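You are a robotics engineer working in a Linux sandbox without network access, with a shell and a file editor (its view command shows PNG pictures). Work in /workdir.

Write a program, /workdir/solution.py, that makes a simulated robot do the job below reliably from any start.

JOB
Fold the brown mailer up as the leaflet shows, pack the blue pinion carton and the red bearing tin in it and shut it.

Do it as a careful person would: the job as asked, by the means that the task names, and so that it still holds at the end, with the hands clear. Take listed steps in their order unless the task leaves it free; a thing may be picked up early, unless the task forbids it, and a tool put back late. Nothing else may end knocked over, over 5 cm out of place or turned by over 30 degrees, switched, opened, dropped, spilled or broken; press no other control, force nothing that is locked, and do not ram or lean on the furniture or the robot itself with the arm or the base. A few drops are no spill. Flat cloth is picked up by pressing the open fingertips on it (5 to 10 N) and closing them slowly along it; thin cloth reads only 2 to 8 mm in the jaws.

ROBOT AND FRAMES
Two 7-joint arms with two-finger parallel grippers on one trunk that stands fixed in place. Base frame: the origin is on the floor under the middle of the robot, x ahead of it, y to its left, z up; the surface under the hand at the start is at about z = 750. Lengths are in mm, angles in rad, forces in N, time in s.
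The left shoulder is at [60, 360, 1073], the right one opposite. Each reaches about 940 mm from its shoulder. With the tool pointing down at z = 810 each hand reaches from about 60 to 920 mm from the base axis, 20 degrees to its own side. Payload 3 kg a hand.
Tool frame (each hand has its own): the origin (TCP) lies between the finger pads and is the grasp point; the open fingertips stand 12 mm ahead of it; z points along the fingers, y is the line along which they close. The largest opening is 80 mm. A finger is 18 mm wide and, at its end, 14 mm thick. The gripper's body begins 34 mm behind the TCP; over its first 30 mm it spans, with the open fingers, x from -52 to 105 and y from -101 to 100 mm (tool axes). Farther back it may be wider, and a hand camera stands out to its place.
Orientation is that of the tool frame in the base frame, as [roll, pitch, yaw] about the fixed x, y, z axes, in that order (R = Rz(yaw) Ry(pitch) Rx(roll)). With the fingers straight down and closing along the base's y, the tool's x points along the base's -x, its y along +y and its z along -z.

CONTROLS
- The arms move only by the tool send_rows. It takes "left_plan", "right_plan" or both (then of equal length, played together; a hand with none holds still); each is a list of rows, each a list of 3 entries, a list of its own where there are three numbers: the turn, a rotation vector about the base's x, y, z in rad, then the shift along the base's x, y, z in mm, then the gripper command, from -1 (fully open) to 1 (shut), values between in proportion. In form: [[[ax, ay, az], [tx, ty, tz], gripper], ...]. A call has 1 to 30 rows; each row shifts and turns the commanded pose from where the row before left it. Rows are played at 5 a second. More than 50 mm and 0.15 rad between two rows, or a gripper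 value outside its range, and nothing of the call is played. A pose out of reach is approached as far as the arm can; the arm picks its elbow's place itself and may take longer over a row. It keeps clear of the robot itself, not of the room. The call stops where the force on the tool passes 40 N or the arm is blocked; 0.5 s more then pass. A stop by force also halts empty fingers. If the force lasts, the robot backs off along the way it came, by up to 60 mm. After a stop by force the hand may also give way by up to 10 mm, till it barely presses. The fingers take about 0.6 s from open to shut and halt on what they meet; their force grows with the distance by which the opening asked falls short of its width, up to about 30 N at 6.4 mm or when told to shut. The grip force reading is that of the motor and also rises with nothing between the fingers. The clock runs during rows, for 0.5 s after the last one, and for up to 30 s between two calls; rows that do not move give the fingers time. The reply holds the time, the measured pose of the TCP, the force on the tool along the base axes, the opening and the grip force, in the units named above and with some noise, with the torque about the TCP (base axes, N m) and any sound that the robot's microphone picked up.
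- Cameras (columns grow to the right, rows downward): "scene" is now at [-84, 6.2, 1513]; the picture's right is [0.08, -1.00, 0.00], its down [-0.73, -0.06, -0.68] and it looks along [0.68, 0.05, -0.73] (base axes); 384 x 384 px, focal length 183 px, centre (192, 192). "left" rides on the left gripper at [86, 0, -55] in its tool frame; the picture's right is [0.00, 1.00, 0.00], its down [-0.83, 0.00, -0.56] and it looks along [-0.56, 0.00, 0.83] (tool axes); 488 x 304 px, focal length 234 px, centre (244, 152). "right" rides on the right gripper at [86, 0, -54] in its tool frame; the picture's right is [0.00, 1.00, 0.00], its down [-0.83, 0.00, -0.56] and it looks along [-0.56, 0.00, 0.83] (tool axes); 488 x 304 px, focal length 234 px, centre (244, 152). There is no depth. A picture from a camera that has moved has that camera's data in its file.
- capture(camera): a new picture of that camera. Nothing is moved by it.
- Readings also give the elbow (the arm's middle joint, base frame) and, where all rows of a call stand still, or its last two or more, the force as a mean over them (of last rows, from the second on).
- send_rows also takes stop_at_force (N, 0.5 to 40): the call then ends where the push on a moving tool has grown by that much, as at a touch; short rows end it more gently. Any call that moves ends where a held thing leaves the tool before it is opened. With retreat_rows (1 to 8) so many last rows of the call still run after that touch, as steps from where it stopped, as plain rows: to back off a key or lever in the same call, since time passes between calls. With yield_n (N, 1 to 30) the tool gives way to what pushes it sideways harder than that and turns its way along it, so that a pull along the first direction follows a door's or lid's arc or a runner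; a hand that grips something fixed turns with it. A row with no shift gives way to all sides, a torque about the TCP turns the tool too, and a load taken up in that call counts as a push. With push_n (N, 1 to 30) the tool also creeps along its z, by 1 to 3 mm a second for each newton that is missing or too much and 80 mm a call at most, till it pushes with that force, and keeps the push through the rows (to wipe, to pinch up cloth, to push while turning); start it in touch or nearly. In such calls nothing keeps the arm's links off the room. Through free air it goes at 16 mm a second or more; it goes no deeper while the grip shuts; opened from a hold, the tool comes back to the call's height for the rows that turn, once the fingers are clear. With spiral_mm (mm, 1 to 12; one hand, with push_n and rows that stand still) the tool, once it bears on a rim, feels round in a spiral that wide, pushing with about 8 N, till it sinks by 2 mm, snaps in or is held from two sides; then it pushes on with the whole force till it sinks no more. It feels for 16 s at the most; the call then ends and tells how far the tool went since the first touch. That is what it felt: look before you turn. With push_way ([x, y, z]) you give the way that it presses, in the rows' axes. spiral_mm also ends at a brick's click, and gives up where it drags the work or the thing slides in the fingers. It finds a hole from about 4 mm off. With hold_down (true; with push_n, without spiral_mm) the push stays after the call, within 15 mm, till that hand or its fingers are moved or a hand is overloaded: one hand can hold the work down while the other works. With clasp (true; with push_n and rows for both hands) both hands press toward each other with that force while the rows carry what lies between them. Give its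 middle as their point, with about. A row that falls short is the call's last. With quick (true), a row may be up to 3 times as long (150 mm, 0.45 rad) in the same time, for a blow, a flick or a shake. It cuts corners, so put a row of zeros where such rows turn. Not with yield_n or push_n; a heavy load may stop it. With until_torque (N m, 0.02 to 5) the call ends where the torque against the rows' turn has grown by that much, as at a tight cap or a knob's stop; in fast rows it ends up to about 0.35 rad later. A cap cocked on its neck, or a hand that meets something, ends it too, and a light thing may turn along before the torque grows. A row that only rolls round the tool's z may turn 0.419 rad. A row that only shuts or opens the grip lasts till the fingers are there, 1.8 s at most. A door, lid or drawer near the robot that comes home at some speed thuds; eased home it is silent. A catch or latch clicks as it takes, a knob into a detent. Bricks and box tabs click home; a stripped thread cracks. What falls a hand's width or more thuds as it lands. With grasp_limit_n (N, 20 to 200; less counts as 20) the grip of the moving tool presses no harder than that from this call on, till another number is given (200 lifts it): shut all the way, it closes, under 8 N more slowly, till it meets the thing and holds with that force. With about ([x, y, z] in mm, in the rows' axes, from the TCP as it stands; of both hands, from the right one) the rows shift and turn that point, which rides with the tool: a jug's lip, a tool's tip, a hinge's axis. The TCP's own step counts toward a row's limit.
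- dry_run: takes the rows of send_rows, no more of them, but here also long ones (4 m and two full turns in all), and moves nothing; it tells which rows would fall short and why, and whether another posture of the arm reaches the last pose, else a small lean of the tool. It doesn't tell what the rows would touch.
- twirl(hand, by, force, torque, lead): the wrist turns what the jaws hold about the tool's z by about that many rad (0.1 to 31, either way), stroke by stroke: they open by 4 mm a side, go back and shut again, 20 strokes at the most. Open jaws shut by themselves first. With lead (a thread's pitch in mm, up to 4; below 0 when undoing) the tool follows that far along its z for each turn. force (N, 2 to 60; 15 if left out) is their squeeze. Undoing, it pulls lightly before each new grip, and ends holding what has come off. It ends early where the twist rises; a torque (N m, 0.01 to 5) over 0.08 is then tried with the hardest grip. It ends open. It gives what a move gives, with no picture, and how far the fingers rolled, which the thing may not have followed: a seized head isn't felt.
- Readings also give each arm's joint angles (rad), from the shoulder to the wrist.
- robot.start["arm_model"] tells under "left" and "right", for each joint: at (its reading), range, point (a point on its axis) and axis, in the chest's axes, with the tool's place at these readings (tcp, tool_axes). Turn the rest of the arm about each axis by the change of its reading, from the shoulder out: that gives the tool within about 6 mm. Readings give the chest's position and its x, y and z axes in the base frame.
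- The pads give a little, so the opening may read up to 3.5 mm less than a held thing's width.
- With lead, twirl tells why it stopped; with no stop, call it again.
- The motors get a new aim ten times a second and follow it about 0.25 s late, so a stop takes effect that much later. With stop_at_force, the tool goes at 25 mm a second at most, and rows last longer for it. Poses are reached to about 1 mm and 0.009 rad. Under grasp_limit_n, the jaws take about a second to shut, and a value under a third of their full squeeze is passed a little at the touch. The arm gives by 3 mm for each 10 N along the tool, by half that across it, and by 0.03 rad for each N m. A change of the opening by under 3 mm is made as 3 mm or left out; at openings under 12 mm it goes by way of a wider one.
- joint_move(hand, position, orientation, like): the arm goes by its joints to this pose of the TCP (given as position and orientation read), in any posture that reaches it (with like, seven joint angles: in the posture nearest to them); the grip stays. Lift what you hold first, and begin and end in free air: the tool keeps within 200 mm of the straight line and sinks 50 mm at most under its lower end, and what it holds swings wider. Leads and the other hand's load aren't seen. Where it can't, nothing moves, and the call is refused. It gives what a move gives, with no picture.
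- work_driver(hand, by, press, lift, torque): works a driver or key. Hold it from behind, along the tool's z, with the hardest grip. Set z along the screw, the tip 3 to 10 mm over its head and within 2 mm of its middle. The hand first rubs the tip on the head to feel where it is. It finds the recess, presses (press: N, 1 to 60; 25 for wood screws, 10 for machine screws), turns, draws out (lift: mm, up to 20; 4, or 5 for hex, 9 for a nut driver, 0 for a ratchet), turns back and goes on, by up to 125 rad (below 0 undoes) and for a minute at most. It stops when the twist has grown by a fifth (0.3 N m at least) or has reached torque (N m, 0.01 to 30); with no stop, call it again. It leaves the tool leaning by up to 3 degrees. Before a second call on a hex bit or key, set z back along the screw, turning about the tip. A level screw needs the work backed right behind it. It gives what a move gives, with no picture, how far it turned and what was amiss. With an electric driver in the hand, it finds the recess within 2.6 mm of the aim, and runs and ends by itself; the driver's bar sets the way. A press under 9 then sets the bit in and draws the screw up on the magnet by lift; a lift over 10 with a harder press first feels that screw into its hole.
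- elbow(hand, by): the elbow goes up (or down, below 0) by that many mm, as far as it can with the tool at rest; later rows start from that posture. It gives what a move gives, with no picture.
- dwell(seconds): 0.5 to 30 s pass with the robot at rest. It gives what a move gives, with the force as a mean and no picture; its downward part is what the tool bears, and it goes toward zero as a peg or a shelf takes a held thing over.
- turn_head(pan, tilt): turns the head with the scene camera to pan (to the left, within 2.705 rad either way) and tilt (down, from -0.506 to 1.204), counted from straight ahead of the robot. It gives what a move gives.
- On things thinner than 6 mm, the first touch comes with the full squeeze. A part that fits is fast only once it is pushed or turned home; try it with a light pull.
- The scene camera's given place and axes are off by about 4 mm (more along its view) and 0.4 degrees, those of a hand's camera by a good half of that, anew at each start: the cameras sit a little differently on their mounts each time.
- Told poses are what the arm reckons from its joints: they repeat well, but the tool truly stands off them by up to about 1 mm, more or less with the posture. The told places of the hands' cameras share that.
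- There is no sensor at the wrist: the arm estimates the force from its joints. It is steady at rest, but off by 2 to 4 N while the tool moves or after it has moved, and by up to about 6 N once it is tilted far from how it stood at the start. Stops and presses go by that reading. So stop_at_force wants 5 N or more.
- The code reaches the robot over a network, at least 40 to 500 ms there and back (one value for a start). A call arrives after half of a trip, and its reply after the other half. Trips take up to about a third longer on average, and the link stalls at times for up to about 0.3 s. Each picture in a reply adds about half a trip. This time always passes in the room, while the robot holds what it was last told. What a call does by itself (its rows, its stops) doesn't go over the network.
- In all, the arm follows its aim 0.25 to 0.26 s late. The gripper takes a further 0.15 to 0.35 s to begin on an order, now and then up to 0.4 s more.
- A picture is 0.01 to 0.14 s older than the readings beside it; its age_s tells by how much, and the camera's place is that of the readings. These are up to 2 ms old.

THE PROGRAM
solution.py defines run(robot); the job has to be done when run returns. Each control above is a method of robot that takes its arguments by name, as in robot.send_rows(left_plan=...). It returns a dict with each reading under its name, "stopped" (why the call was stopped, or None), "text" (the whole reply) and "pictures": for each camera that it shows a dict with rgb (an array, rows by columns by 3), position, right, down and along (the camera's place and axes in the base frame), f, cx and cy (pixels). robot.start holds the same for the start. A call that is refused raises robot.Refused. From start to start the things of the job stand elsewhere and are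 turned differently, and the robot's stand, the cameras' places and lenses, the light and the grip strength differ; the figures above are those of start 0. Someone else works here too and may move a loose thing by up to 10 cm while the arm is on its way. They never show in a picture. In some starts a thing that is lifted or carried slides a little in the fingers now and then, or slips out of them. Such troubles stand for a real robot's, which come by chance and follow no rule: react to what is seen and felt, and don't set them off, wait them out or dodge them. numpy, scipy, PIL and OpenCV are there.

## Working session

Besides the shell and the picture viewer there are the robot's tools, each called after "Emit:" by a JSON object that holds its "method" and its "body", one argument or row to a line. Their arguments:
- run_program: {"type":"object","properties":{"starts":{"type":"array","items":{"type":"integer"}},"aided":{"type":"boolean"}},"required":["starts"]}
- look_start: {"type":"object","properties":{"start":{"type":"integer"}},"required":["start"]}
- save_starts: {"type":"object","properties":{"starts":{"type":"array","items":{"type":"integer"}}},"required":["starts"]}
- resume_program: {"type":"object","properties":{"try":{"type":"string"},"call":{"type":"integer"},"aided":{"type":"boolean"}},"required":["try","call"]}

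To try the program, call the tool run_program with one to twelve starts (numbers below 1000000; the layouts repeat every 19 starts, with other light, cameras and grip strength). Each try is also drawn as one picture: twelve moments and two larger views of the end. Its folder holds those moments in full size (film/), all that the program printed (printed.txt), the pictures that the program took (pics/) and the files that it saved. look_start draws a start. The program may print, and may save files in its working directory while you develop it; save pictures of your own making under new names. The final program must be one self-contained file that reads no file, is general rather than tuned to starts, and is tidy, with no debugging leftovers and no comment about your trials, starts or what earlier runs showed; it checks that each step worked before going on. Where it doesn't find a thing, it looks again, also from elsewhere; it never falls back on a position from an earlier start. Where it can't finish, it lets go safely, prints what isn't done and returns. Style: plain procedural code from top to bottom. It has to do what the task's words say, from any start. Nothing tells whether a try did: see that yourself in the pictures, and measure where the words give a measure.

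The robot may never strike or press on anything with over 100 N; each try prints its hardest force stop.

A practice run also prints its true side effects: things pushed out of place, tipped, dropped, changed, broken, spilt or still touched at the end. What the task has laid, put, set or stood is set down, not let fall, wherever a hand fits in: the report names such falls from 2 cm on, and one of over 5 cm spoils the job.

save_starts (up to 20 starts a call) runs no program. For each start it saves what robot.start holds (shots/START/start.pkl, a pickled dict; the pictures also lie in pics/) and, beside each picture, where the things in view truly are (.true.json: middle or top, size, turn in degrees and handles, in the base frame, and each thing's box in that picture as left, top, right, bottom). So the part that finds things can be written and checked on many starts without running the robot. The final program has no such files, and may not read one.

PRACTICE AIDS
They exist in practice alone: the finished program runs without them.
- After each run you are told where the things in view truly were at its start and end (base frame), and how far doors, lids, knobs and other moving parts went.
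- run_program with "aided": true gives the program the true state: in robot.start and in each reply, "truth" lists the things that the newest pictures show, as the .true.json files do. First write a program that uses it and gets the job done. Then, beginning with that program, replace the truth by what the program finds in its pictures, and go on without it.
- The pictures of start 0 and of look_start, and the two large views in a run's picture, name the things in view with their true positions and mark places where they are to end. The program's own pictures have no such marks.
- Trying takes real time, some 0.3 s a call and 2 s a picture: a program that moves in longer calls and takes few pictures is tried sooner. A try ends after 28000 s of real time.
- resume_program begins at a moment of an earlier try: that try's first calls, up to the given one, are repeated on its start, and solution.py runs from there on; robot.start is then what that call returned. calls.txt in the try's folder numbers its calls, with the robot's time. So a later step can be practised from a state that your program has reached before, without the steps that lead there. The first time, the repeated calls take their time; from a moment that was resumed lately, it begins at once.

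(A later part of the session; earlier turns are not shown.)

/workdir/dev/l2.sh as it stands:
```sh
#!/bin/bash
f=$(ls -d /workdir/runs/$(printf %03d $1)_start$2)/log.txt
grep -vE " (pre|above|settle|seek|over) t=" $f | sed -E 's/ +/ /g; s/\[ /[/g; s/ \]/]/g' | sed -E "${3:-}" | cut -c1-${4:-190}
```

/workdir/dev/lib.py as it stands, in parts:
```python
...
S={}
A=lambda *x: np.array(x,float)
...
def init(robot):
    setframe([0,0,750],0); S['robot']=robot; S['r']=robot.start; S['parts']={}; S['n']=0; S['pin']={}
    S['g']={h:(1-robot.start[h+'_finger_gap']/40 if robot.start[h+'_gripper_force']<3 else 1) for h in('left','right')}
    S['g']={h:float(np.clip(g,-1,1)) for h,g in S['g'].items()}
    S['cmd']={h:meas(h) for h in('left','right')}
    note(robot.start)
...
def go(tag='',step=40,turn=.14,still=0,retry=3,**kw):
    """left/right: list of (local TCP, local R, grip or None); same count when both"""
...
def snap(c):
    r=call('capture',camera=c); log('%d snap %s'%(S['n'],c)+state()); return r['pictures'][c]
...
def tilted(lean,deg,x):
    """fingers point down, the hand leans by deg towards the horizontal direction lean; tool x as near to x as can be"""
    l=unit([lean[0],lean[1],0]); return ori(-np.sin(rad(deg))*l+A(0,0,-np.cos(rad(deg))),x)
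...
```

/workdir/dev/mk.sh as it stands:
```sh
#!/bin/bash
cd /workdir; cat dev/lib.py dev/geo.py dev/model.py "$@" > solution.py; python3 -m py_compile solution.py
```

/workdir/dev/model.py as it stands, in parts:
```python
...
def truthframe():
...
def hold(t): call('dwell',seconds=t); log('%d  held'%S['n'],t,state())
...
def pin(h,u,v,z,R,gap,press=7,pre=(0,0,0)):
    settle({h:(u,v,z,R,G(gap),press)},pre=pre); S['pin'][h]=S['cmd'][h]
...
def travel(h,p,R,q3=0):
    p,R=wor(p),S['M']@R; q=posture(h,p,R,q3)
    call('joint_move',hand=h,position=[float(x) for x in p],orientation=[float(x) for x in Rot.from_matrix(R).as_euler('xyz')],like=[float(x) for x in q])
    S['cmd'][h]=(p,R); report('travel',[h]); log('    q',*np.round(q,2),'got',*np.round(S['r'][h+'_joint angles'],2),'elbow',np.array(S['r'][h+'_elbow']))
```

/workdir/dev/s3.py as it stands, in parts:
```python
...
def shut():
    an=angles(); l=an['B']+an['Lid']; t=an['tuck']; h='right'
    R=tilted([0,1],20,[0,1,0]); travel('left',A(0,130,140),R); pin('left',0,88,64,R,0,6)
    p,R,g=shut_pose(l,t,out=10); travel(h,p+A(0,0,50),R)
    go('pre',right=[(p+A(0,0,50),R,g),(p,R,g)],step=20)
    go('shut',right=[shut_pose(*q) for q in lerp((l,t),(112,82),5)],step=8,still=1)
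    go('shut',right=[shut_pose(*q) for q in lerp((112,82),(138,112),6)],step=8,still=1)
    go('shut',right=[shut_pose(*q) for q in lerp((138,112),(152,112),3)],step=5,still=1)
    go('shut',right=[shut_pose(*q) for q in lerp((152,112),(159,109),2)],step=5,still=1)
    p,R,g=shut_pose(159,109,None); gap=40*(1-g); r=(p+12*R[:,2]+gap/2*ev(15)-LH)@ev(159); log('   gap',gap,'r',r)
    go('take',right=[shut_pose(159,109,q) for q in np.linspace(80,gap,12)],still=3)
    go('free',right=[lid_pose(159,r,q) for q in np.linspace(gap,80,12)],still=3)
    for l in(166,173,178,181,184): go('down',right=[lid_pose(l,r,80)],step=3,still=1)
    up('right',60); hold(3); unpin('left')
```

View /workdir/m.png

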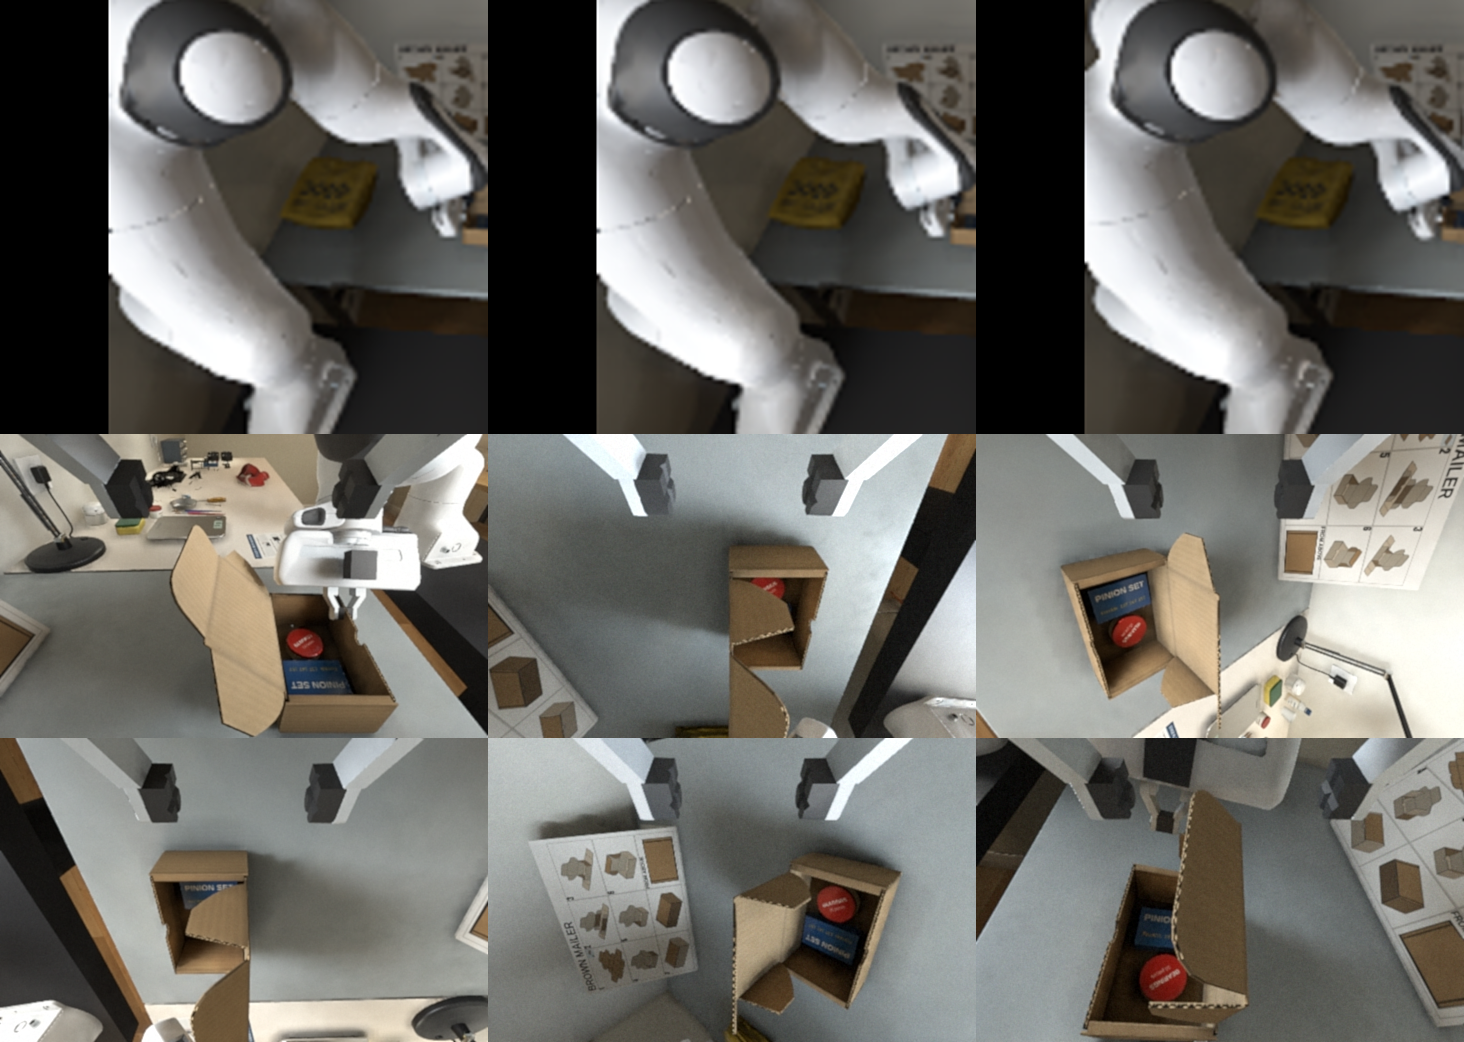

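```bash
cd /workdir; python3 - <<'E'
s=open('dev/s3.py').read()
s=s.replace("R=tilted([0,1],20,[0,1,0]); travel('left',A(0,130,140),R); pin('left',0,88,64,R,0,6)","R=tilted([0,1],40,[0,1,0]); p=A(0,84.7,62.5)-R@A(-2,0,12); travel('left',p+A(0,40,60),R)\n    go('pre',left=[(p+A(0,15,20),R,1),(p+A(0,0,4),R,1)],still=3); go('press',left=[(p-A(0,0,5),R,1)],step=2,still=1); S['pin']['left']=S['cmd']['left']")
open('dev/s3.py','w').write(s)
E
cat > dev/e20.py <<'E'

def run(robot):
    init(robot); truthframe(); shut(); snap('right'); travel('left',A(0,200,200),tilted([0,1],0,[0,1,0])); snap('left'); hold(20)
E
dev/mk.sh dev/s1.py dev/s2.py dev/s3.py dev/e20.py; sed -n '276,278p' runs/037_start5/calls.txt
```

```text
276 688.8 s send_rows
277 689.3 s capture
278 693.8 s joint_move
```

Emit:
{"method": "resume_program", "body": {
  "try": "037_start5",
  "call": 277,
  "aided": true
}}

```text
start 5: the program crashed; ended at 690 s after 0 calls; force stops 0; side effects: none; picture: runs/038_start5/film.png
truly, at the start (base frame, mm): brown mailer middle [434.0, -8.0, 751.0], turned -94.0 degrees; blue pinion carton middle [538.0, 269.0, 759.0], turned 21.0 degrees; brown mailer inside top [438.0, -8.0, 753.0], turned -94.0 degrees; red bearing tin middle [535.0, -203.0, 758.0], turned -56.0 degrees; brown mailer left inner wall middle [447.0, 172.0, 751.0], turned to -0.0 degrees (shut 90.0, open 0.0); brown mailer left wall top middle [444.0, 140.0, 751.0], turned to -0.0 degrees (shut 90.0, open 0.0); brown mailer left back ear middle [521.0, 89.0, 751.0], turned to 0.0 degrees (shut 90.0, open 0.0); brown mailer left outer wall middle [442.0, 106.0, 751.0], turned to -0.0 degrees (shut 90.0, open 0.0); brown mailer left lid wing middle [603.0, 75.0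, 751.0], turned to 0.0 degrees (shut 90.0, open 0.0); brown mailer right lid wing middle [589.0, -113.0, 751.0], turned to 0.0 degrees (shut 90.0, open 0.0); parts scale middle [665.0, -500.0, 759.0], turned -90.0 degrees; yellow club t-shirt middle [511.0, 462.0, 802.0], its own corners (two of the hem, then the upper outer ends) [[631.0, 483.0, 805.0], [628.0, 418.0, 800.0], [541.0, 391.0, 801.0], [545.0, 534.0, 803.0]], the middle of its top edge [636.0, 462.0, 799.0], 27% lying open; brown mailer right back ear middle [507.0, -116.0, 751.0], turned to 0.0 degrees (shut 90.0, open 0.0); brown mailer right inner wall middle [421.0, -188.0, 751.0], turned to -0.0 degrees (shut 90.0, open 0.0); brown mailer left front ear middle [361.0, 100.0, 751.0], turned to -0.0 degrees (shut 90.0, open 0.0); folded yellow club t-shirt middle [531.0, 469.0, 781.0], turned -89.0 degrees
truly, at the end (base frame, mm): brown mailer middle [434.0, -9.0, 751.0], turned -92.0 degrees; blue pinion carton middle [438.0, 20.0, 762.0], turned 0.0 degrees; brown mailer inside top [438.0, -9.0, 753.0], turned -92.0 degrees; red bearing tin middle [437.0, -36.0, 761.0], turned -146.0 degrees; brown mailer left lid wing middle [464.0, 62.0, 862.0], turned to 91.7 degrees (shut 90.0, open 0.0); brown mailer right lid wing middle [460.0, -81.0, 862.0], turned to 90.9 degrees (shut 90.0, open 0.0); brown mailer left wall top middle [436.0, 71.0, 813.0], turned to 89.8 degrees (shut 90.0, open 0.0); brown mailer left outer wall middle [436.0, 75.0, 782.0], turned to 89.5 degrees (shut 90.0, open 0.0); brown mailer tuck flap middle [465.0, -10.0, 931.0], turned to 45.2 degrees (shut 90.0, open 0.0); brown mailer left inner wall middle [436.0, 68.0, 783.0], turned to 89.6 degrees (shut 90.0, open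 0.0); brown mailer right wall top middle [431.0, -89.0, 813.0], turned to 77.3 degrees (shut 90.0, open 0.0); brown mailer lid middle [485.0, -10.0, 862.0], turned to -0.0 degrees (shut 90.0, open 0.0); brown mailer right outer wall middle [431.0, -92.0, 782.0], turned to 89.7 degrees (shut 90.0, open 0.0); brown mailer right inner wall middle [431.0, -85.0, 784.0], turned to 101.8 degrees (shut 90.0, open 0.0); brown mailer right front ear middle [402.0, -88.0, 781.0], turned to 89.5 degrees (shut 90.0, open 0.0); brown mailer right back ear middle [460.0, -90.0, 780.0], turned to 89.5 degrees (shut 90.0, open 0.0)
truly, parts that move: brown mailer left inner wall turns from 90 (shut) to 0 (open) degrees: -0 at the start, -0 to 89.6 on the way, 89.6 at the end; brown mailer left wall top turns from 90 (shut) to 0 (open) degrees: -0 at the start, -0 to 91.7 on the way, 89.8 at the end; brown mailer left back ear turns from 90 (shut) to 0 (open) degrees: 0 at the start, 0 to 0 on the way, 0 at the end; brown mailer left outer wall turns from 90 (shut) to 0 (open) degrees: -0 at the start, -0 to 89.5 on the way, 89.5 at the end; brown mailer left lid wing turns from 90 (shut) to 0 (open) degrees: 0 at the start, -1.1 to 158.7 on the way, 91.7 at the end; brown mailer right lid wing turns from 90 (shut) to 0 (open) degrees: 0 at the start, -16.9 to 156.8 on the way, 90.9 at the end; brown mailer right back ear turns from 90 (shut) to 0 (open) degrees: 0 at the start, 0 to 89.5 on the way, 89.5 at the end; brown mailer right inner wall turns from 90 (shut) to 0 (open) degrees: -0 at the start, -0 to 101.8 on the way, 101.8 at the end
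Traceback (most recent call last):
  File "solution.py", line 549, in run
    init(robot); truthframe(); shut(); snap('right'); travel('left',A(0,200,200),tilted([0,1],0,[0,1,0])); snap('left'); hold(20)
                               ~~~~^^
  File "solution.py", line 533, in shut
    an=angles(); l=an['B']+an['Lid']; t=an['tuck']; h='right'
                   ~~^^^^^
KeyError: 'B'
```

```bash
cd /workdir; dev/l2.sh 38 5 '/^ q /d; s/ (F|[lr](fe|be|O|T|I))=-?[0-9]+//g; s/ e\[[^]]*\]//; s/ t=[0-9]+//; s/\.[0-9]?([] ])/\1/g' 150
```

```text
frame 433 -8 -1 n=7 res 0.4
```

```bash
cd /workdir; ls; ls dev; wc -l dev/*.py; cat dev/lib.py
```

```text
__pycache__
dev
m.png
m2.png
m3.png
pics
rect.py
runs
shots
solution.py
start0
t1.py
t2.py
arm.py
e1.py
e10.py
e11.py
e12.py
e13.py
e14.py
e15.py
e16.py
e17.py
e18.py
e19.py
e2.py
e20.py
e3.py
e4.py
e5.py
e6.py
e7.py
e8.py
e9.py
geo.py
l.sh
l2.sh
lay.py
lib.py
mk.sh
mock.py
model.py
mont.py
poses.json
s1.py
s2.py
s3.py
   46 dev/arm.py
   26 dev/e1.py
   36 dev/e10.py
   44 dev/e11.py
   25 dev/e12.py
    7 dev/e13.py
    8 dev/e14.py
    6 dev/e15.py
   11 dev/e16.py
   17 dev/e17.py
    9 dev/e18.py
   14 dev/e19.py
   26 dev/e2.py
    3 dev/e20.py
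   18 dev/e3.py
   18 dev/e4.py
   34 dev/e5.py
   33 dev/e6.py
   34 dev/e7.py
   38 dev/e8.py
   50 dev/e9.py
   61 dev/geo.py
   29 dev/lay.py
  145 dev/lib.py
   39 dev/mock.py
   97 dev/model.py
   14 dev/mont.py
   96 dev/s1.py
   70 dev/s2.py
   77 dev/s3.py
 1131 total
import numpy as np, json, pickle, re
from scipy.spatial.transform import Rotation as Rot
np.set_printoptions(precision=1,suppress=True,linewidth=200)
S={}
A=lambda *x: np.array(x,float)
def unit(v):
    v=np.array(v,float); return v/np.linalg.norm(v)
def log(*a):
    with open('log.txt','a') as f: print(*a,file=f)
def init(robot):
    setframe([0,0,750],0); S['robot']=robot; S['r']=robot.start; S['parts']={}; S['n']=0; S['pin']={}
    S['g']={h:(1-robot.start[h+'_finger_gap']/40 if robot.start[h+'_gripper_force']<3 else 1) for h in('left','right')}
    S['g']={h:float(np.clip(g,-1,1)) for h,g in S['g'].items()}
    S['cmd']={h:meas(h) for h in('left','right')}
    note(robot.start)
def setframe(o,yaw):
    c,s=np.cos(yaw),np.sin(yaw); S['o']=np.array(o,float); S['M']=np.array([[c,-s,0],[s,c,0],[0,0,1]])
def note(r):
    S['r']={**S['r'],**r}
    S['now']={t['name']:t for t in r.get('truth',[])}
    S['parts'].update(S['now'])
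def meas(h):
    r=S['r']; return np.array(r[h+'_position']), Rot.from_euler('xyz',r[h+'_orientation']).as_matrix()
def loc(p): return S['M'].T@(np.array(p)-S['o'])
def wor(p): return S['M']@np.array(p,float)+S['o']
def ori(z,x):
    z=unit(z); x=np.array(x,float); x=unit(x-z*(x@z)); return np.stack([x,np.cross(z,x),z],1)
SHORT={'front wall':'F','back wall':'B','left front ear':'lfe','right front ear':'rfe','left back ear':'lbe','right back ear':'rbe','left outer wall':'lO','left wall top':'lT','left inner wall':'lI','right outer wall':'rO','right wall top':'rT','right inner wall':'rI','lid':'Lid','tuck flap':'tuck','left lid wing':'lw','right lid wing':'rw'}
def state():
    s=''
    for k,v in SHORT.items():
        t=S['now'].get('brown mailer '+k)
        if t and abs(t['now'])>0.5: s+=' %s=%.0f'%(v,t['now'])
    t=S['now'].get('brown mailer')
    if t: s+=' | %.0f %.0f %.0f y%.0f t%s'%(*loc(t['centre']),t['yaw']+90-np.degrees(np.arctan2(S['M'][1,0],S['M'][0,0])),t['tilt'])
    return s
def report(tag,hs):
    r=S['r']; s='%d %s t=%.0f'%(S['n'],tag,r['clock'])
    for h in hs:
        p,R=meas(h); s+=' %s p%s e%s F%s g%.1f'%(h[0],loc(p),S['M'].T@(p-S['cmd'][h][0]),S['M'].T@np.array(r[h+'_force']),r[h+'_finger_gap'])
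    if r['stopped']: s+=' STOP '+str(r['stopped']).replace('(the readings are from after the stop)','').replace('the commanded pose is now the measured one','reset').replace('the force on the tool passed its','')
    ex=[l[l.find('(row'):][:60] if 'out of reach' in l else l for l in r['text'].split('\n') if not l.startswith(('left_','right_','clock','chest','head','left joints','right joints','truth','stops so far','stopped in'))]
    log(s+state(),*ex)
def call(name,**kw):
    S['n']+=1; r=getattr(S['robot'],name)(**kw); note(r)
    with open('calls.jsonl','a') as f: print(json.dumps({'n':S['n'],'name':name,'kw':kw,**{k:v for k,v in r.items() if k.startswith(('left_','right_'))}},default=list),file=f)
    return r
def rows_for(h,wps):
    p0,R0=S['cmd'][h]; g0=S['g'][h]; rows=[]
    for p,R,g in wps:
        rows.append([[float(x) for x in Rot.from_matrix(R@R0.T).as_rotvec()],[float(x) for x in p-p0],float(g)]); p0,R0=p,R
    return rows
def go(tag='',step=40,turn=.14,still=0,retry=3,**kw):
    """left/right: list of (local TCP, local R, grip or None); same count when both"""
    plans={h:kw.pop(h) for h in('left','right') if h in kw}
    cur={h:(*S['cmd'][h],S['g'][h]) for h in plans}; out={h:[] for h in plans}
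    for i in range(max(len(v) for v in plans.values())):
        tg={}
        for h,v in plans.items():
            w=v[min(i,len(v)-1)]
            tg[h]=(wor(w[0]),S['M']@w[1],w[2] if len(w)>2 and w[2] is not None else cur[h][2])
        rv={h:Rot.from_matrix(tg[h][1]@cur[h][1].T).as_rotvec() for h in plans}
        n=max(int(max(np.linalg.norm(tg[h][0]-cur[h][0])/step,np.linalg.norm(rv[h])/turn))+1 for h in plans)
        for h in plans:
            for k in range(1,n+1):
                out[h].append((cur[h][0]+(tg[h][0]-cur[h][0])*k/n,Rot.from_rotvec(rv[h]*k/n).as_matrix()@cur[h][1],tg[h][2]))
        cur=tg
    for h in plans: out[h]+=[out[h][-1]]*still
    N=len(out[h])
    if S.get('check',True):
        w=99
        for i in sorted(set(list(range(0,N,2))+[N-1])):
            q=[out[k][i] if k in out else (*S['cmd'][k],S['g'][k]) for k in('left','right')]
            w=min(w,clearance(*q))
        if w<12: log('   CLEARANCE',tag,w)
        if w<3: raise RuntimeError('hands would meet at '+tag)
    tries=0
    while N:
        n=min(30,N)
        r=call('send_rows',**{h+'_plan':rows_for(h,out[h][:n]) for h in plans},**kw)
        for h in plans:
            p,R,g=out[h][n-1]; S['cmd'][h]=(p,R); S['g'][h]=g
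        report(tag,list(plans))
        lim=r['stopped'] and 'limit' in r['stopped']
        if r['stopped'] or 'push_n' in kw:
            for h in (('left','right') if lim else plans): S['cmd'][h]=meas(h)
        if 'out of reach' in r['text']:
            for h in plans:
                if h+' hand out of reach' in r['text']: S['cmd'][h]=meas(h)
            S['short']=S.get('short',0)+1
            break
        if lim:
            for h in S['pin']:
                if h not in plans: repin(h)
            tries+=1
            if tries>retry: break
            k=max(0,int(re.search(r'row (\d+)',r['stopped']).group(1))-2)
            for h in plans: out[h]=out[h][k:]
            m=max(int(max(np.linalg.norm(out[h][0][0]-S['cmd'][h][0])/min(step,8),Rot.from_matrix(out[h][0][1]@S['cmd'][h][1].T).magnitude()/turn))+1 for h in plans)
            for h in plans:
                (p0,R0),(p,R,g)=S['cmd'][h],out[h][0]; w=Rot.from_matrix(R@R0.T).as_rotvec()
                out[h]=[(p0+(p-p0)*j/m,Rot.from_rotvec(w*j/m).as_matrix()@R0,g) for j in range(1,m)]+out[h]
        elif r['stopped']: break
        else:
            for h in plans: out[h]=out[h][n:]
        N=len(out[list(plans)[0]])
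    return r
def repin(h):
    p,R=S['pin'][h]; S['pin']={k:v for k,v in S['pin'].items() if k!=h}
    go('repin',**{h:[(loc(p),S['M'].T@R)]},step=2)
    S['pin'][h]=(p,R)
def here(h):
    p,R=S['cmd'][h]; return loc(p),S['M'].T@R
def snap(c):
    r=call('capture',camera=c); log('%d snap %s'%(S['n'],c)+state()); return r['pictures'][c]
CT=np.array([[0,1,0],[-.826,0,-.5636],[-.5636,0,.826]]).T
def campose(pos,at,down):
    al=unit(np.array(at,float)-pos); d=np.array(down,float); d=unit(d-al*(d@al))
    R=np.stack([np.cross(d,al),d,al],1)@CT.T
    u,_,vt=np.linalg.svd(R);R=u@vt
    return np.array(pos,float)-R@A(86,0,-55),R
MODEL={'':(0,0),'back wall':(51.5,0),'front wall':(-51.5,0),'left back ear':(82.8,80),'left front ear':(-82.8,80),'right back ear':(82.8,-80),'right front ear':(-82.8,-80),'left inner wall':(0,151.1),'right inner wall':(0,-151.1),'left lid wing':(160.6,72),'right lid wing':(160.6,-72),'left outer wall':(0,83.2),'right outer wall':(0,-83.2),'left wall top':(0,144.2),'right wall top':(0,-144.2),'lid':(112.5,0),'tuck flap':(212.1,0)}
def truthframe():
    m=[];w=[]
    for k,v in MODEL.items():
        t=S['parts'].get(('brown mailer '+k).strip())
        if t: m.append(complex(*v)); w.append(complex(*t.get('pivot',t['centre'])[:2]))
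    m=np.array(m);w=np.array(w); a=np.angle(np.sum((w-w.mean())*np.conj(m-m.mean()))); o=w.mean()-m.mean()*np.exp(1j*a)
    setframe([o.real,o.imag,750],a); log('frame',o.real,o.imag,a)
def tip(p,R): return np.array(p,float)-12*R[:,2],R
rad=np.radians
def tilted(lean,deg,x):
    """fingers point down, the hand leans by deg towards the horizontal direction lean; tool x as near to x as can be"""
    l=unit([lean[0],lean[1],0]); return ori(-np.sin(rad(deg))*l+A(0,0,-np.cos(rad(deg))),x)
def fverts(gap):
    return np.array([[sx*x,sy*(gap/2+y),z] for sx in(1,-1) for sy in(1,-1) for y in(0,14) for x,z in((8.8,12),)])
def low(R,gap=0): return -(fverts(gap)@R.T)[:,2].min()
def err(h): return S['M'].T@(meas(h)[0]-S['cmd'][h][0])
def land(h,u,v,z,R,g,press):
    gap=40*(1-g); l=low(R,gap)
    go('above',**{h:[(A(u,v,z+l+30),R,g),(A(u,v,z+l+3.5),R,g)]},still=2)
    e=err(h)
    go('land',**{h:[(A(u,v,z+l-press)-e,R,g)]},step=1,still=2)
    log('   contact z err',loc(meas(h)[0])[2]-l-z)
    return e,loc(meas(h)[0])[2]
```

```bash
cd /workdir; cat dev/geo.py dev/model.py
```

```text
from scipy.spatial import cKDTree, ConvexHull
def _surf(v,d=6):
    v=np.array(v,float); out=[]
    for t in v[ConvexHull(v).simplices]:
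        n=int(max(np.linalg.norm(t[i]-t[i-1]) for i in range(3))/d)+1
        out+=[t[0]+(t[1]-t[0])*i/n+(t[2]-t[0])*j/n for i in range(n+1) for j in range(n+1-i)]
    return np.unique(np.round(np.array(out)/4)*4,axis=0)
def _cyl(r,z0,z1): return [[r*np.cos(a),r*np.sin(a),z] for a in np.arange(12)*np.pi/6 for z in(z0,z1)]
BODYV=[[[sx*x,sy*y,z] for sx in(1,-1) for sy in(1,-1) for x,y,z in((20,60,-34),(16,100,-34),(20,103,-44),(32,60,-64),(22,103,-95),(32,50,-100))],
  [[93+a,b,-60+c] for a in(-18,18) for b in(-15,15) for c in(-18,18)],[[x,y,z+c] for x,z in((30,-88),(90,-62)) for y in(-6,6) for c in(-6,6)],
  _cyl(46,-105,-265),_cyl(40,-115,-150)+[[62,62,-115],[62,62,-150],[62,-62,-115],[62,-62,-150]]]
BODY=np.vstack([_surf(v) for v in BODYV])
FINGV=[[x*sx,y,z] for sx in(1,-1) for x,y,z in((8.8,0,12),(8.8,14,12),(10.5,0,-34),(10.5,26,-34),(10.5,26,-26))]
FING=_surf(FINGV,4)
def handpts(p,R,g):
    f=FING+A(0,20*(1-g),0); return np.vstack([BODY,f,f*A(1,-1,1)])@R.T+p
def clearance(a,b):
    return cKDTree(handpts(*a)).query(handpts(*b),distance_upper_bound=60)[0].min()
def settle(spec,tag='settle',pre=(0,0,0)):
    """spec: hand -> (u,v,surface z,R,g,press mm). Lands the hands and presses."""
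    hs=list(spec); T={h:A(s[0],s[1],s[2]+low(s[3],40*(1-s[4]))) for h,s in spec.items()}
    go('above',**{h:[(T[h]+A(0,0,25),spec[h][3],spec[h][4]),(T[h]+A(0,0,3),spec[h][3],spec[h][4])] for h in hs},still=2)
    e={h:err(h) for h in hs}
    for k in range(4):
        r=go(tag,**{h:[(T[h]-e[h]-A(0,0,min(1.5,spec[h][5])),spec[h][3],spec[h][4])] for h in hs},step=.7)
        if not r['stopped']: break
        for h in hs: e[h]=e[h]*0
    if max(s[5] for s in spec.values())>1.5:
        go('press',**{h:[(T[h]-e[h]-A(0,0,spec[h][5])+A(*pre),spec[h][3],spec[h][4])] for h in hs},step=2)
    return e
def variant():
    P=np.array([[379,-49],[529,60],[555,49],[437,77],[456,66],[434,-8],[526,-29],[375,25],[544,1],[551,0],[470,17],[567,-16],[439,-45],[474,-69],[470,34],[512,77],[558,-18],[412,-20],[423,59]])
    return int(np.argmin(np.linalg.norm(P-S['o'][:2],axis=1)))
def seek(h,p,R,g,tol=.35):
    """bring the measured TCP to p; returns the steady error"""
    for k in range(3):
        d=loc(meas(h)[0])-p
        if abs(d[2])<tol and np.linalg.norm(d)<1.2: break
        go('seek',**{h:[(here(h)[0]-d,R,g)]},step=3,still=1)
    return err(h)
def corner(H,d,s,z,lean=0,g=.7,e=0,side=1):
    """finger pose with its inner tip corner at distance s along d from hinge point H and height z; side=1: camera outward"""
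    d=unit([d[0],d[1],0]); R=tilted(d,lean,side*d)
    return A(H[0],H[1],z)+s*d-R@A(-8.8*side,0,12)-e,R,g
def onface(r,a): a=rad(a); return r*np.cos(a)+1.5*np.sin(a),1.5+r*np.sin(a)-1.5*np.cos(a)
def ang(n): 
    t=S['now'].get('brown mailer '+n); return t['now'] if t else None
def edge_lift(h,H,d,r0,z0,amax=50,bite=6,g=.7):
    p,R,_=corner(H,d,r0+3,z0+1.2,g=g)
    go('over',**{h:[(p+A(0,0,30),R,g),(p+A(0,0,2.5),R,g)]},still=1)
    e=seek(h,p,R,g)
    r=r0-bite
    go('bite',**{h:[corner(H,d,r,z0+1.2,g=g,e=e)]},step=2,still=1)
    go('lift',**{h:[corner(H,d,(r+max(0,a-20)/10)*np.cos(rad(a)),z0+1.2+r*np.sin(rad(a)),g=g,e=e) for a in [2,4,7,10,14,19,25,31,37,43,amax]]},step=9)
    return e
def catch(H,d,r0,e,g=.7,a0=50,aend=65):
    W=[corner(H,d,r0+4,r0*np.sin(rad(a0)),g=g,e=e),corner(H,d,r0+4,5,g=g,e=e)]
    for a in range(15,aend+1,10):
        s,z=onface(r0,a); W.append(corner(H,d,s,max(5,z-9),g=g,e=e))
    return W

# name: (parent, hinge point, outward direction)
TREE={'F':('',(-51.5,0),(-1,0)),'B':('',(51.5,0),(1,0)),'Lid':('B',(112.5,0),(1,0)),'tuck':('Lid',(212.1,0),(1,0))}
for _n,_s in(('l',1),('r',-1)):
    TREE.update({_n+'fe':('F',(-82.8,80*_s),(0,_s)),_n+'be':('B',(82.8,80*_s),(0,_s)),_n+'O':('',(0,83.2*_s),(0,_s)),
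      _n+'T':(_n+'O',(0,144.2*_s),(0,_s)),_n+'I':(_n+'T',(0,151.1*_s),(0,_s)),_n+'w':('Lid',(160.6,72*_s),(0,_s))})
def fk(n,angles):
    if n=='': return np.eye(3),np.zeros(3)
    par,h,d=TREE[n]; R0,t0=fk(par,angles); h=A(*h,1.5)
    R=Rot.from_rotvec(np.cross(A(*d,0),A(0,0,1))*rad(angles.get(n,0))).as_matrix()
    return R0@R,R0@(h-R@h)+t0
def angles(): return {v:S['parts']['brown mailer '+k]['now'] for k,v in SHORT.items() if 'brown mailer '+k in S['parts']}
def truthframe():
    now={v:S['now']['brown mailer '+k] for k,v in SHORT.items() if 'brown mailer '+k in S['now']}
    an={k:t['now'] for k,t in now.items()}; m=[];w=[]
    def known(n): return n=='' or (n in an and known(TREE[n][0]))
    for k,t in now.items():
        if known(TREE[k][0]) and TREE[k][0] not in('Lid',):
            R,o=fk(TREE[k][0],an); m.append(complex(*(R@A(*TREE[k][1],1.5)+o)[:2])); w.append(complex(*t['pivot'][:2]))
    if 'brown mailer' in S['now']: m.append(0j); w.append(complex(*S['now']['brown mailer']['centre'][:2]))
    m=np.array(m);w=np.array(w); a=np.angle(np.sum((w-w.mean())*np.conj(m-m.mean()))); o=w.mean()-m.mean()*np.exp(1j*a)
    setframe([o.real,o.imag,750],a); log('frame %.1f %.1f %.1f n=%d res %.1f'%(o.real,o.imag,np.degrees(a),len(m),np.abs(m*np.exp(1j*a)+o-w).max()))
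def hold(t): call('dwell',seconds=t); log('%d  held'%S['n'],t,state())
def ev(a): return A(np.cos(rad(a)),0,np.sin(rad(a)))
def chain(b,l,t,v,r=27,x=(0,1,0),pull=0):
    p=A(51.5,v,1.5)+61*ev(b)+(99.6+pull)*ev(b+l)+r*ev(b+l+t)
    return p,ori(-ev(b+l+t),x),1
def lerp(a,b,n): return [np.array(a,float)+(np.array(b,float)-np.array(a,float))*k/n for k in range(1,n+1)]
def up(h,d=60,**k):
    p,R=here(h); go('up',**{h:[(p+A(0,0,d),R)]},**k)
def drag(y,yaw=0,dx=0):
    R=tilted([-1,0],12,[-1,0,0]); goal=[S['o'][0]+dx,y,750]
    go('pre',right=[(A(0,0,150),R,-1)],left=[(A(60,330,250),tilted([0,1],0,[-1,0,0]),.7)]); snap('right')
    for k in range(8):
        truthframe()
        if np.linalg.norm(S['o']-goal)<8 and abs(np.arctan2(S['M'][1,0],S['M'][0,0])-yaw)<.05: break
        settle({'right':(0,0,3,R,-1,2.2)})
        p,R=here('right'); setframe(goal,yaw)
        go('drag',right=[(p,R)],step=6,turn=.03)
        up('right',15)
def force(h): return S['M'].T@np.array(S['r'][h+'_force'])
def G(gap): return 1-gap/40
def pin(h,u,v,z,R,gap,press=7,pre=(0,0,0)):
    settle({h:(u,v,z,R,G(gap),press)},pre=pre); S['pin'][h]=S['cmd'][h]
def unpin(h,d=60):
    S['pin'].pop(h); p,R=here(h); go('up',**{h:[(p+A(0,0,12),R)]},step=4); go('up',**{h:[(p+A(0,0,d),R)]})
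def pry(h,H,d,r0,R,g,c,ok,aend=55,want=6,lean=0):
    """c: the point of the hand (tool axes) that takes the edge"""
    d3=A(*d,0); e=np.zeros(3)
    def P(s,z,l=0):
        Q=Rot.from_rotvec(np.cross(A(0,0,1),d3)*rad(l)).as_matrix()@R
        return A(*H,z)+s*d3-Q@c-e,Q,g
    z0=(R@c)[2]+low(R,40*(1-g))
    go('over',**{h:[P(r0+5,z0+30),P(r0+5,z0+3.5)]},still=1)
    e=err(h); f0=force(h)@d3
    go('touch',**{h:[P(r0+5,z0-1.5)]},step=1,retry=0)
    dz=loc(meas(h)[0])[2]-P(r0+5,z0)[0][2]-e[2]; log('   table at %.2f'%dz); z0+=np.clip(dz,-1.2,1.2)
    for n in range(4):
        go('ready',**{h:[P(r0+5,z0+1.1)]},step=2)
        e=seek(h,P(r0+5,z0+1.1)[0]+e,R,g)
        s=r0-2.5
        for k in range(3):
            go('bite',**{h:[P(r0+.5,z0+1.1),P(s,z0+.5)] if k==0 else [P(s,z0+.5)]},step=2.5); f=force(h)@d3-f0
            if f>want-1.5 or k==2: break
            s-=min(3,(want-f)/2)
        arc=lambda a:((s-a/16)*np.cos(rad(a)),z0+(s-a/16)*np.sin(rad(a)),lean*a/aend)
        go('down',**{h:[P(s,z0-2.5)]},step=1,retry=0)
        go('lift',**{h:[P(*arc(a)) for a in [0,2,6,11,17,24,31,39,47,aend]]},step=10,retry=1)
        x,z,l=arc(aend)
        go('let',**{h:[P(r0*np.cos(rad(45)),r0*np.sin(rad(45))+2,l),P(r0*.87+4,r0*.5+4,l/2),P(r0+5,r0*.3),P(r0+5,z0+5)]},step=12)
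        if ok(): break
    return e
def elbows(by=-60,hs=('left','right')):
    for h in hs: call('elbow',hand=h,by=by)
V=tilted([-1,0],0,[-1,0,0])
def arm_fk(h,q):
    st=S['robot'].start if 'arm_model' in S['robot'].start else S['start0']
    m=st['arm_model'][h]; R=np.eye(3); t=np.array(st['chest position'],float); P=[]; X=[]
    for p,a,d in zip(np.array(m['point']),m['axis'],q-np.array(m['at'])):
        a=unit(a); r=Rot.from_rotvec(a*d).as_matrix(); P.append(R@p+t); X.append(R@a); t=t+R@(p-r@p); R=R@r
    return R@m['tcp']+t,R@np.array(m['tool_axes']).T,np.array(P),np.array(X)
def posture(h,p,R,q3=0):
    m=S['robot'].start['arm_model'][h]; lo,hi=np.array(m['range']).T; best=None
    for q7 in np.linspace(lo[6]+.8,hi[6]-.8,3):
        q=A(np.arctan2(p[1]-(360 if h=='left' else -360),p[0]-60),.3,q3,2.1,0,.8,q7)
        for _ in range(40):
            t,Q,P,X=arm_fk(h,q); e=np.r_[(p-t)/300,Rot.from_matrix(R@Q.T).as_rotvec()]
            J=np.vstack([np.cross(X,t-P).T/300,X.T])*A(1,1,.05,1,1,1,1)
            q=np.clip(q+np.clip(J.T@np.linalg.solve(J@J.T+1e-4*np.eye(6),e)*A(1,1,.05,1,1,1,1),-.3,.3),lo+.05,hi-.05)
            if np.abs(e).max()<5e-4: break
        c=np.abs(e).max()*100+abs(q[4])+abs(q[2]-q3)
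        if best is None or c<best[0]: best=c,q
    return best[1]
def travel(h,p,R,q3=0):
    p,R=wor(p),S['M']@R; q=posture(h,p,R,q3)
    call('joint_move',hand=h,position=[float(x) for x in p],orientation=[float(x) for x in Rot.from_matrix(R).as_euler('xyz')],like=[float(x) for x in q])
    S['cmd'][h]=(p,R); report('travel',[h]); log('    q',*np.round(q,2),'got',*np.round(S['r'][h+'_joint angles'],2),'elbow',np.array(S['r'][h+'_elbow']))
```

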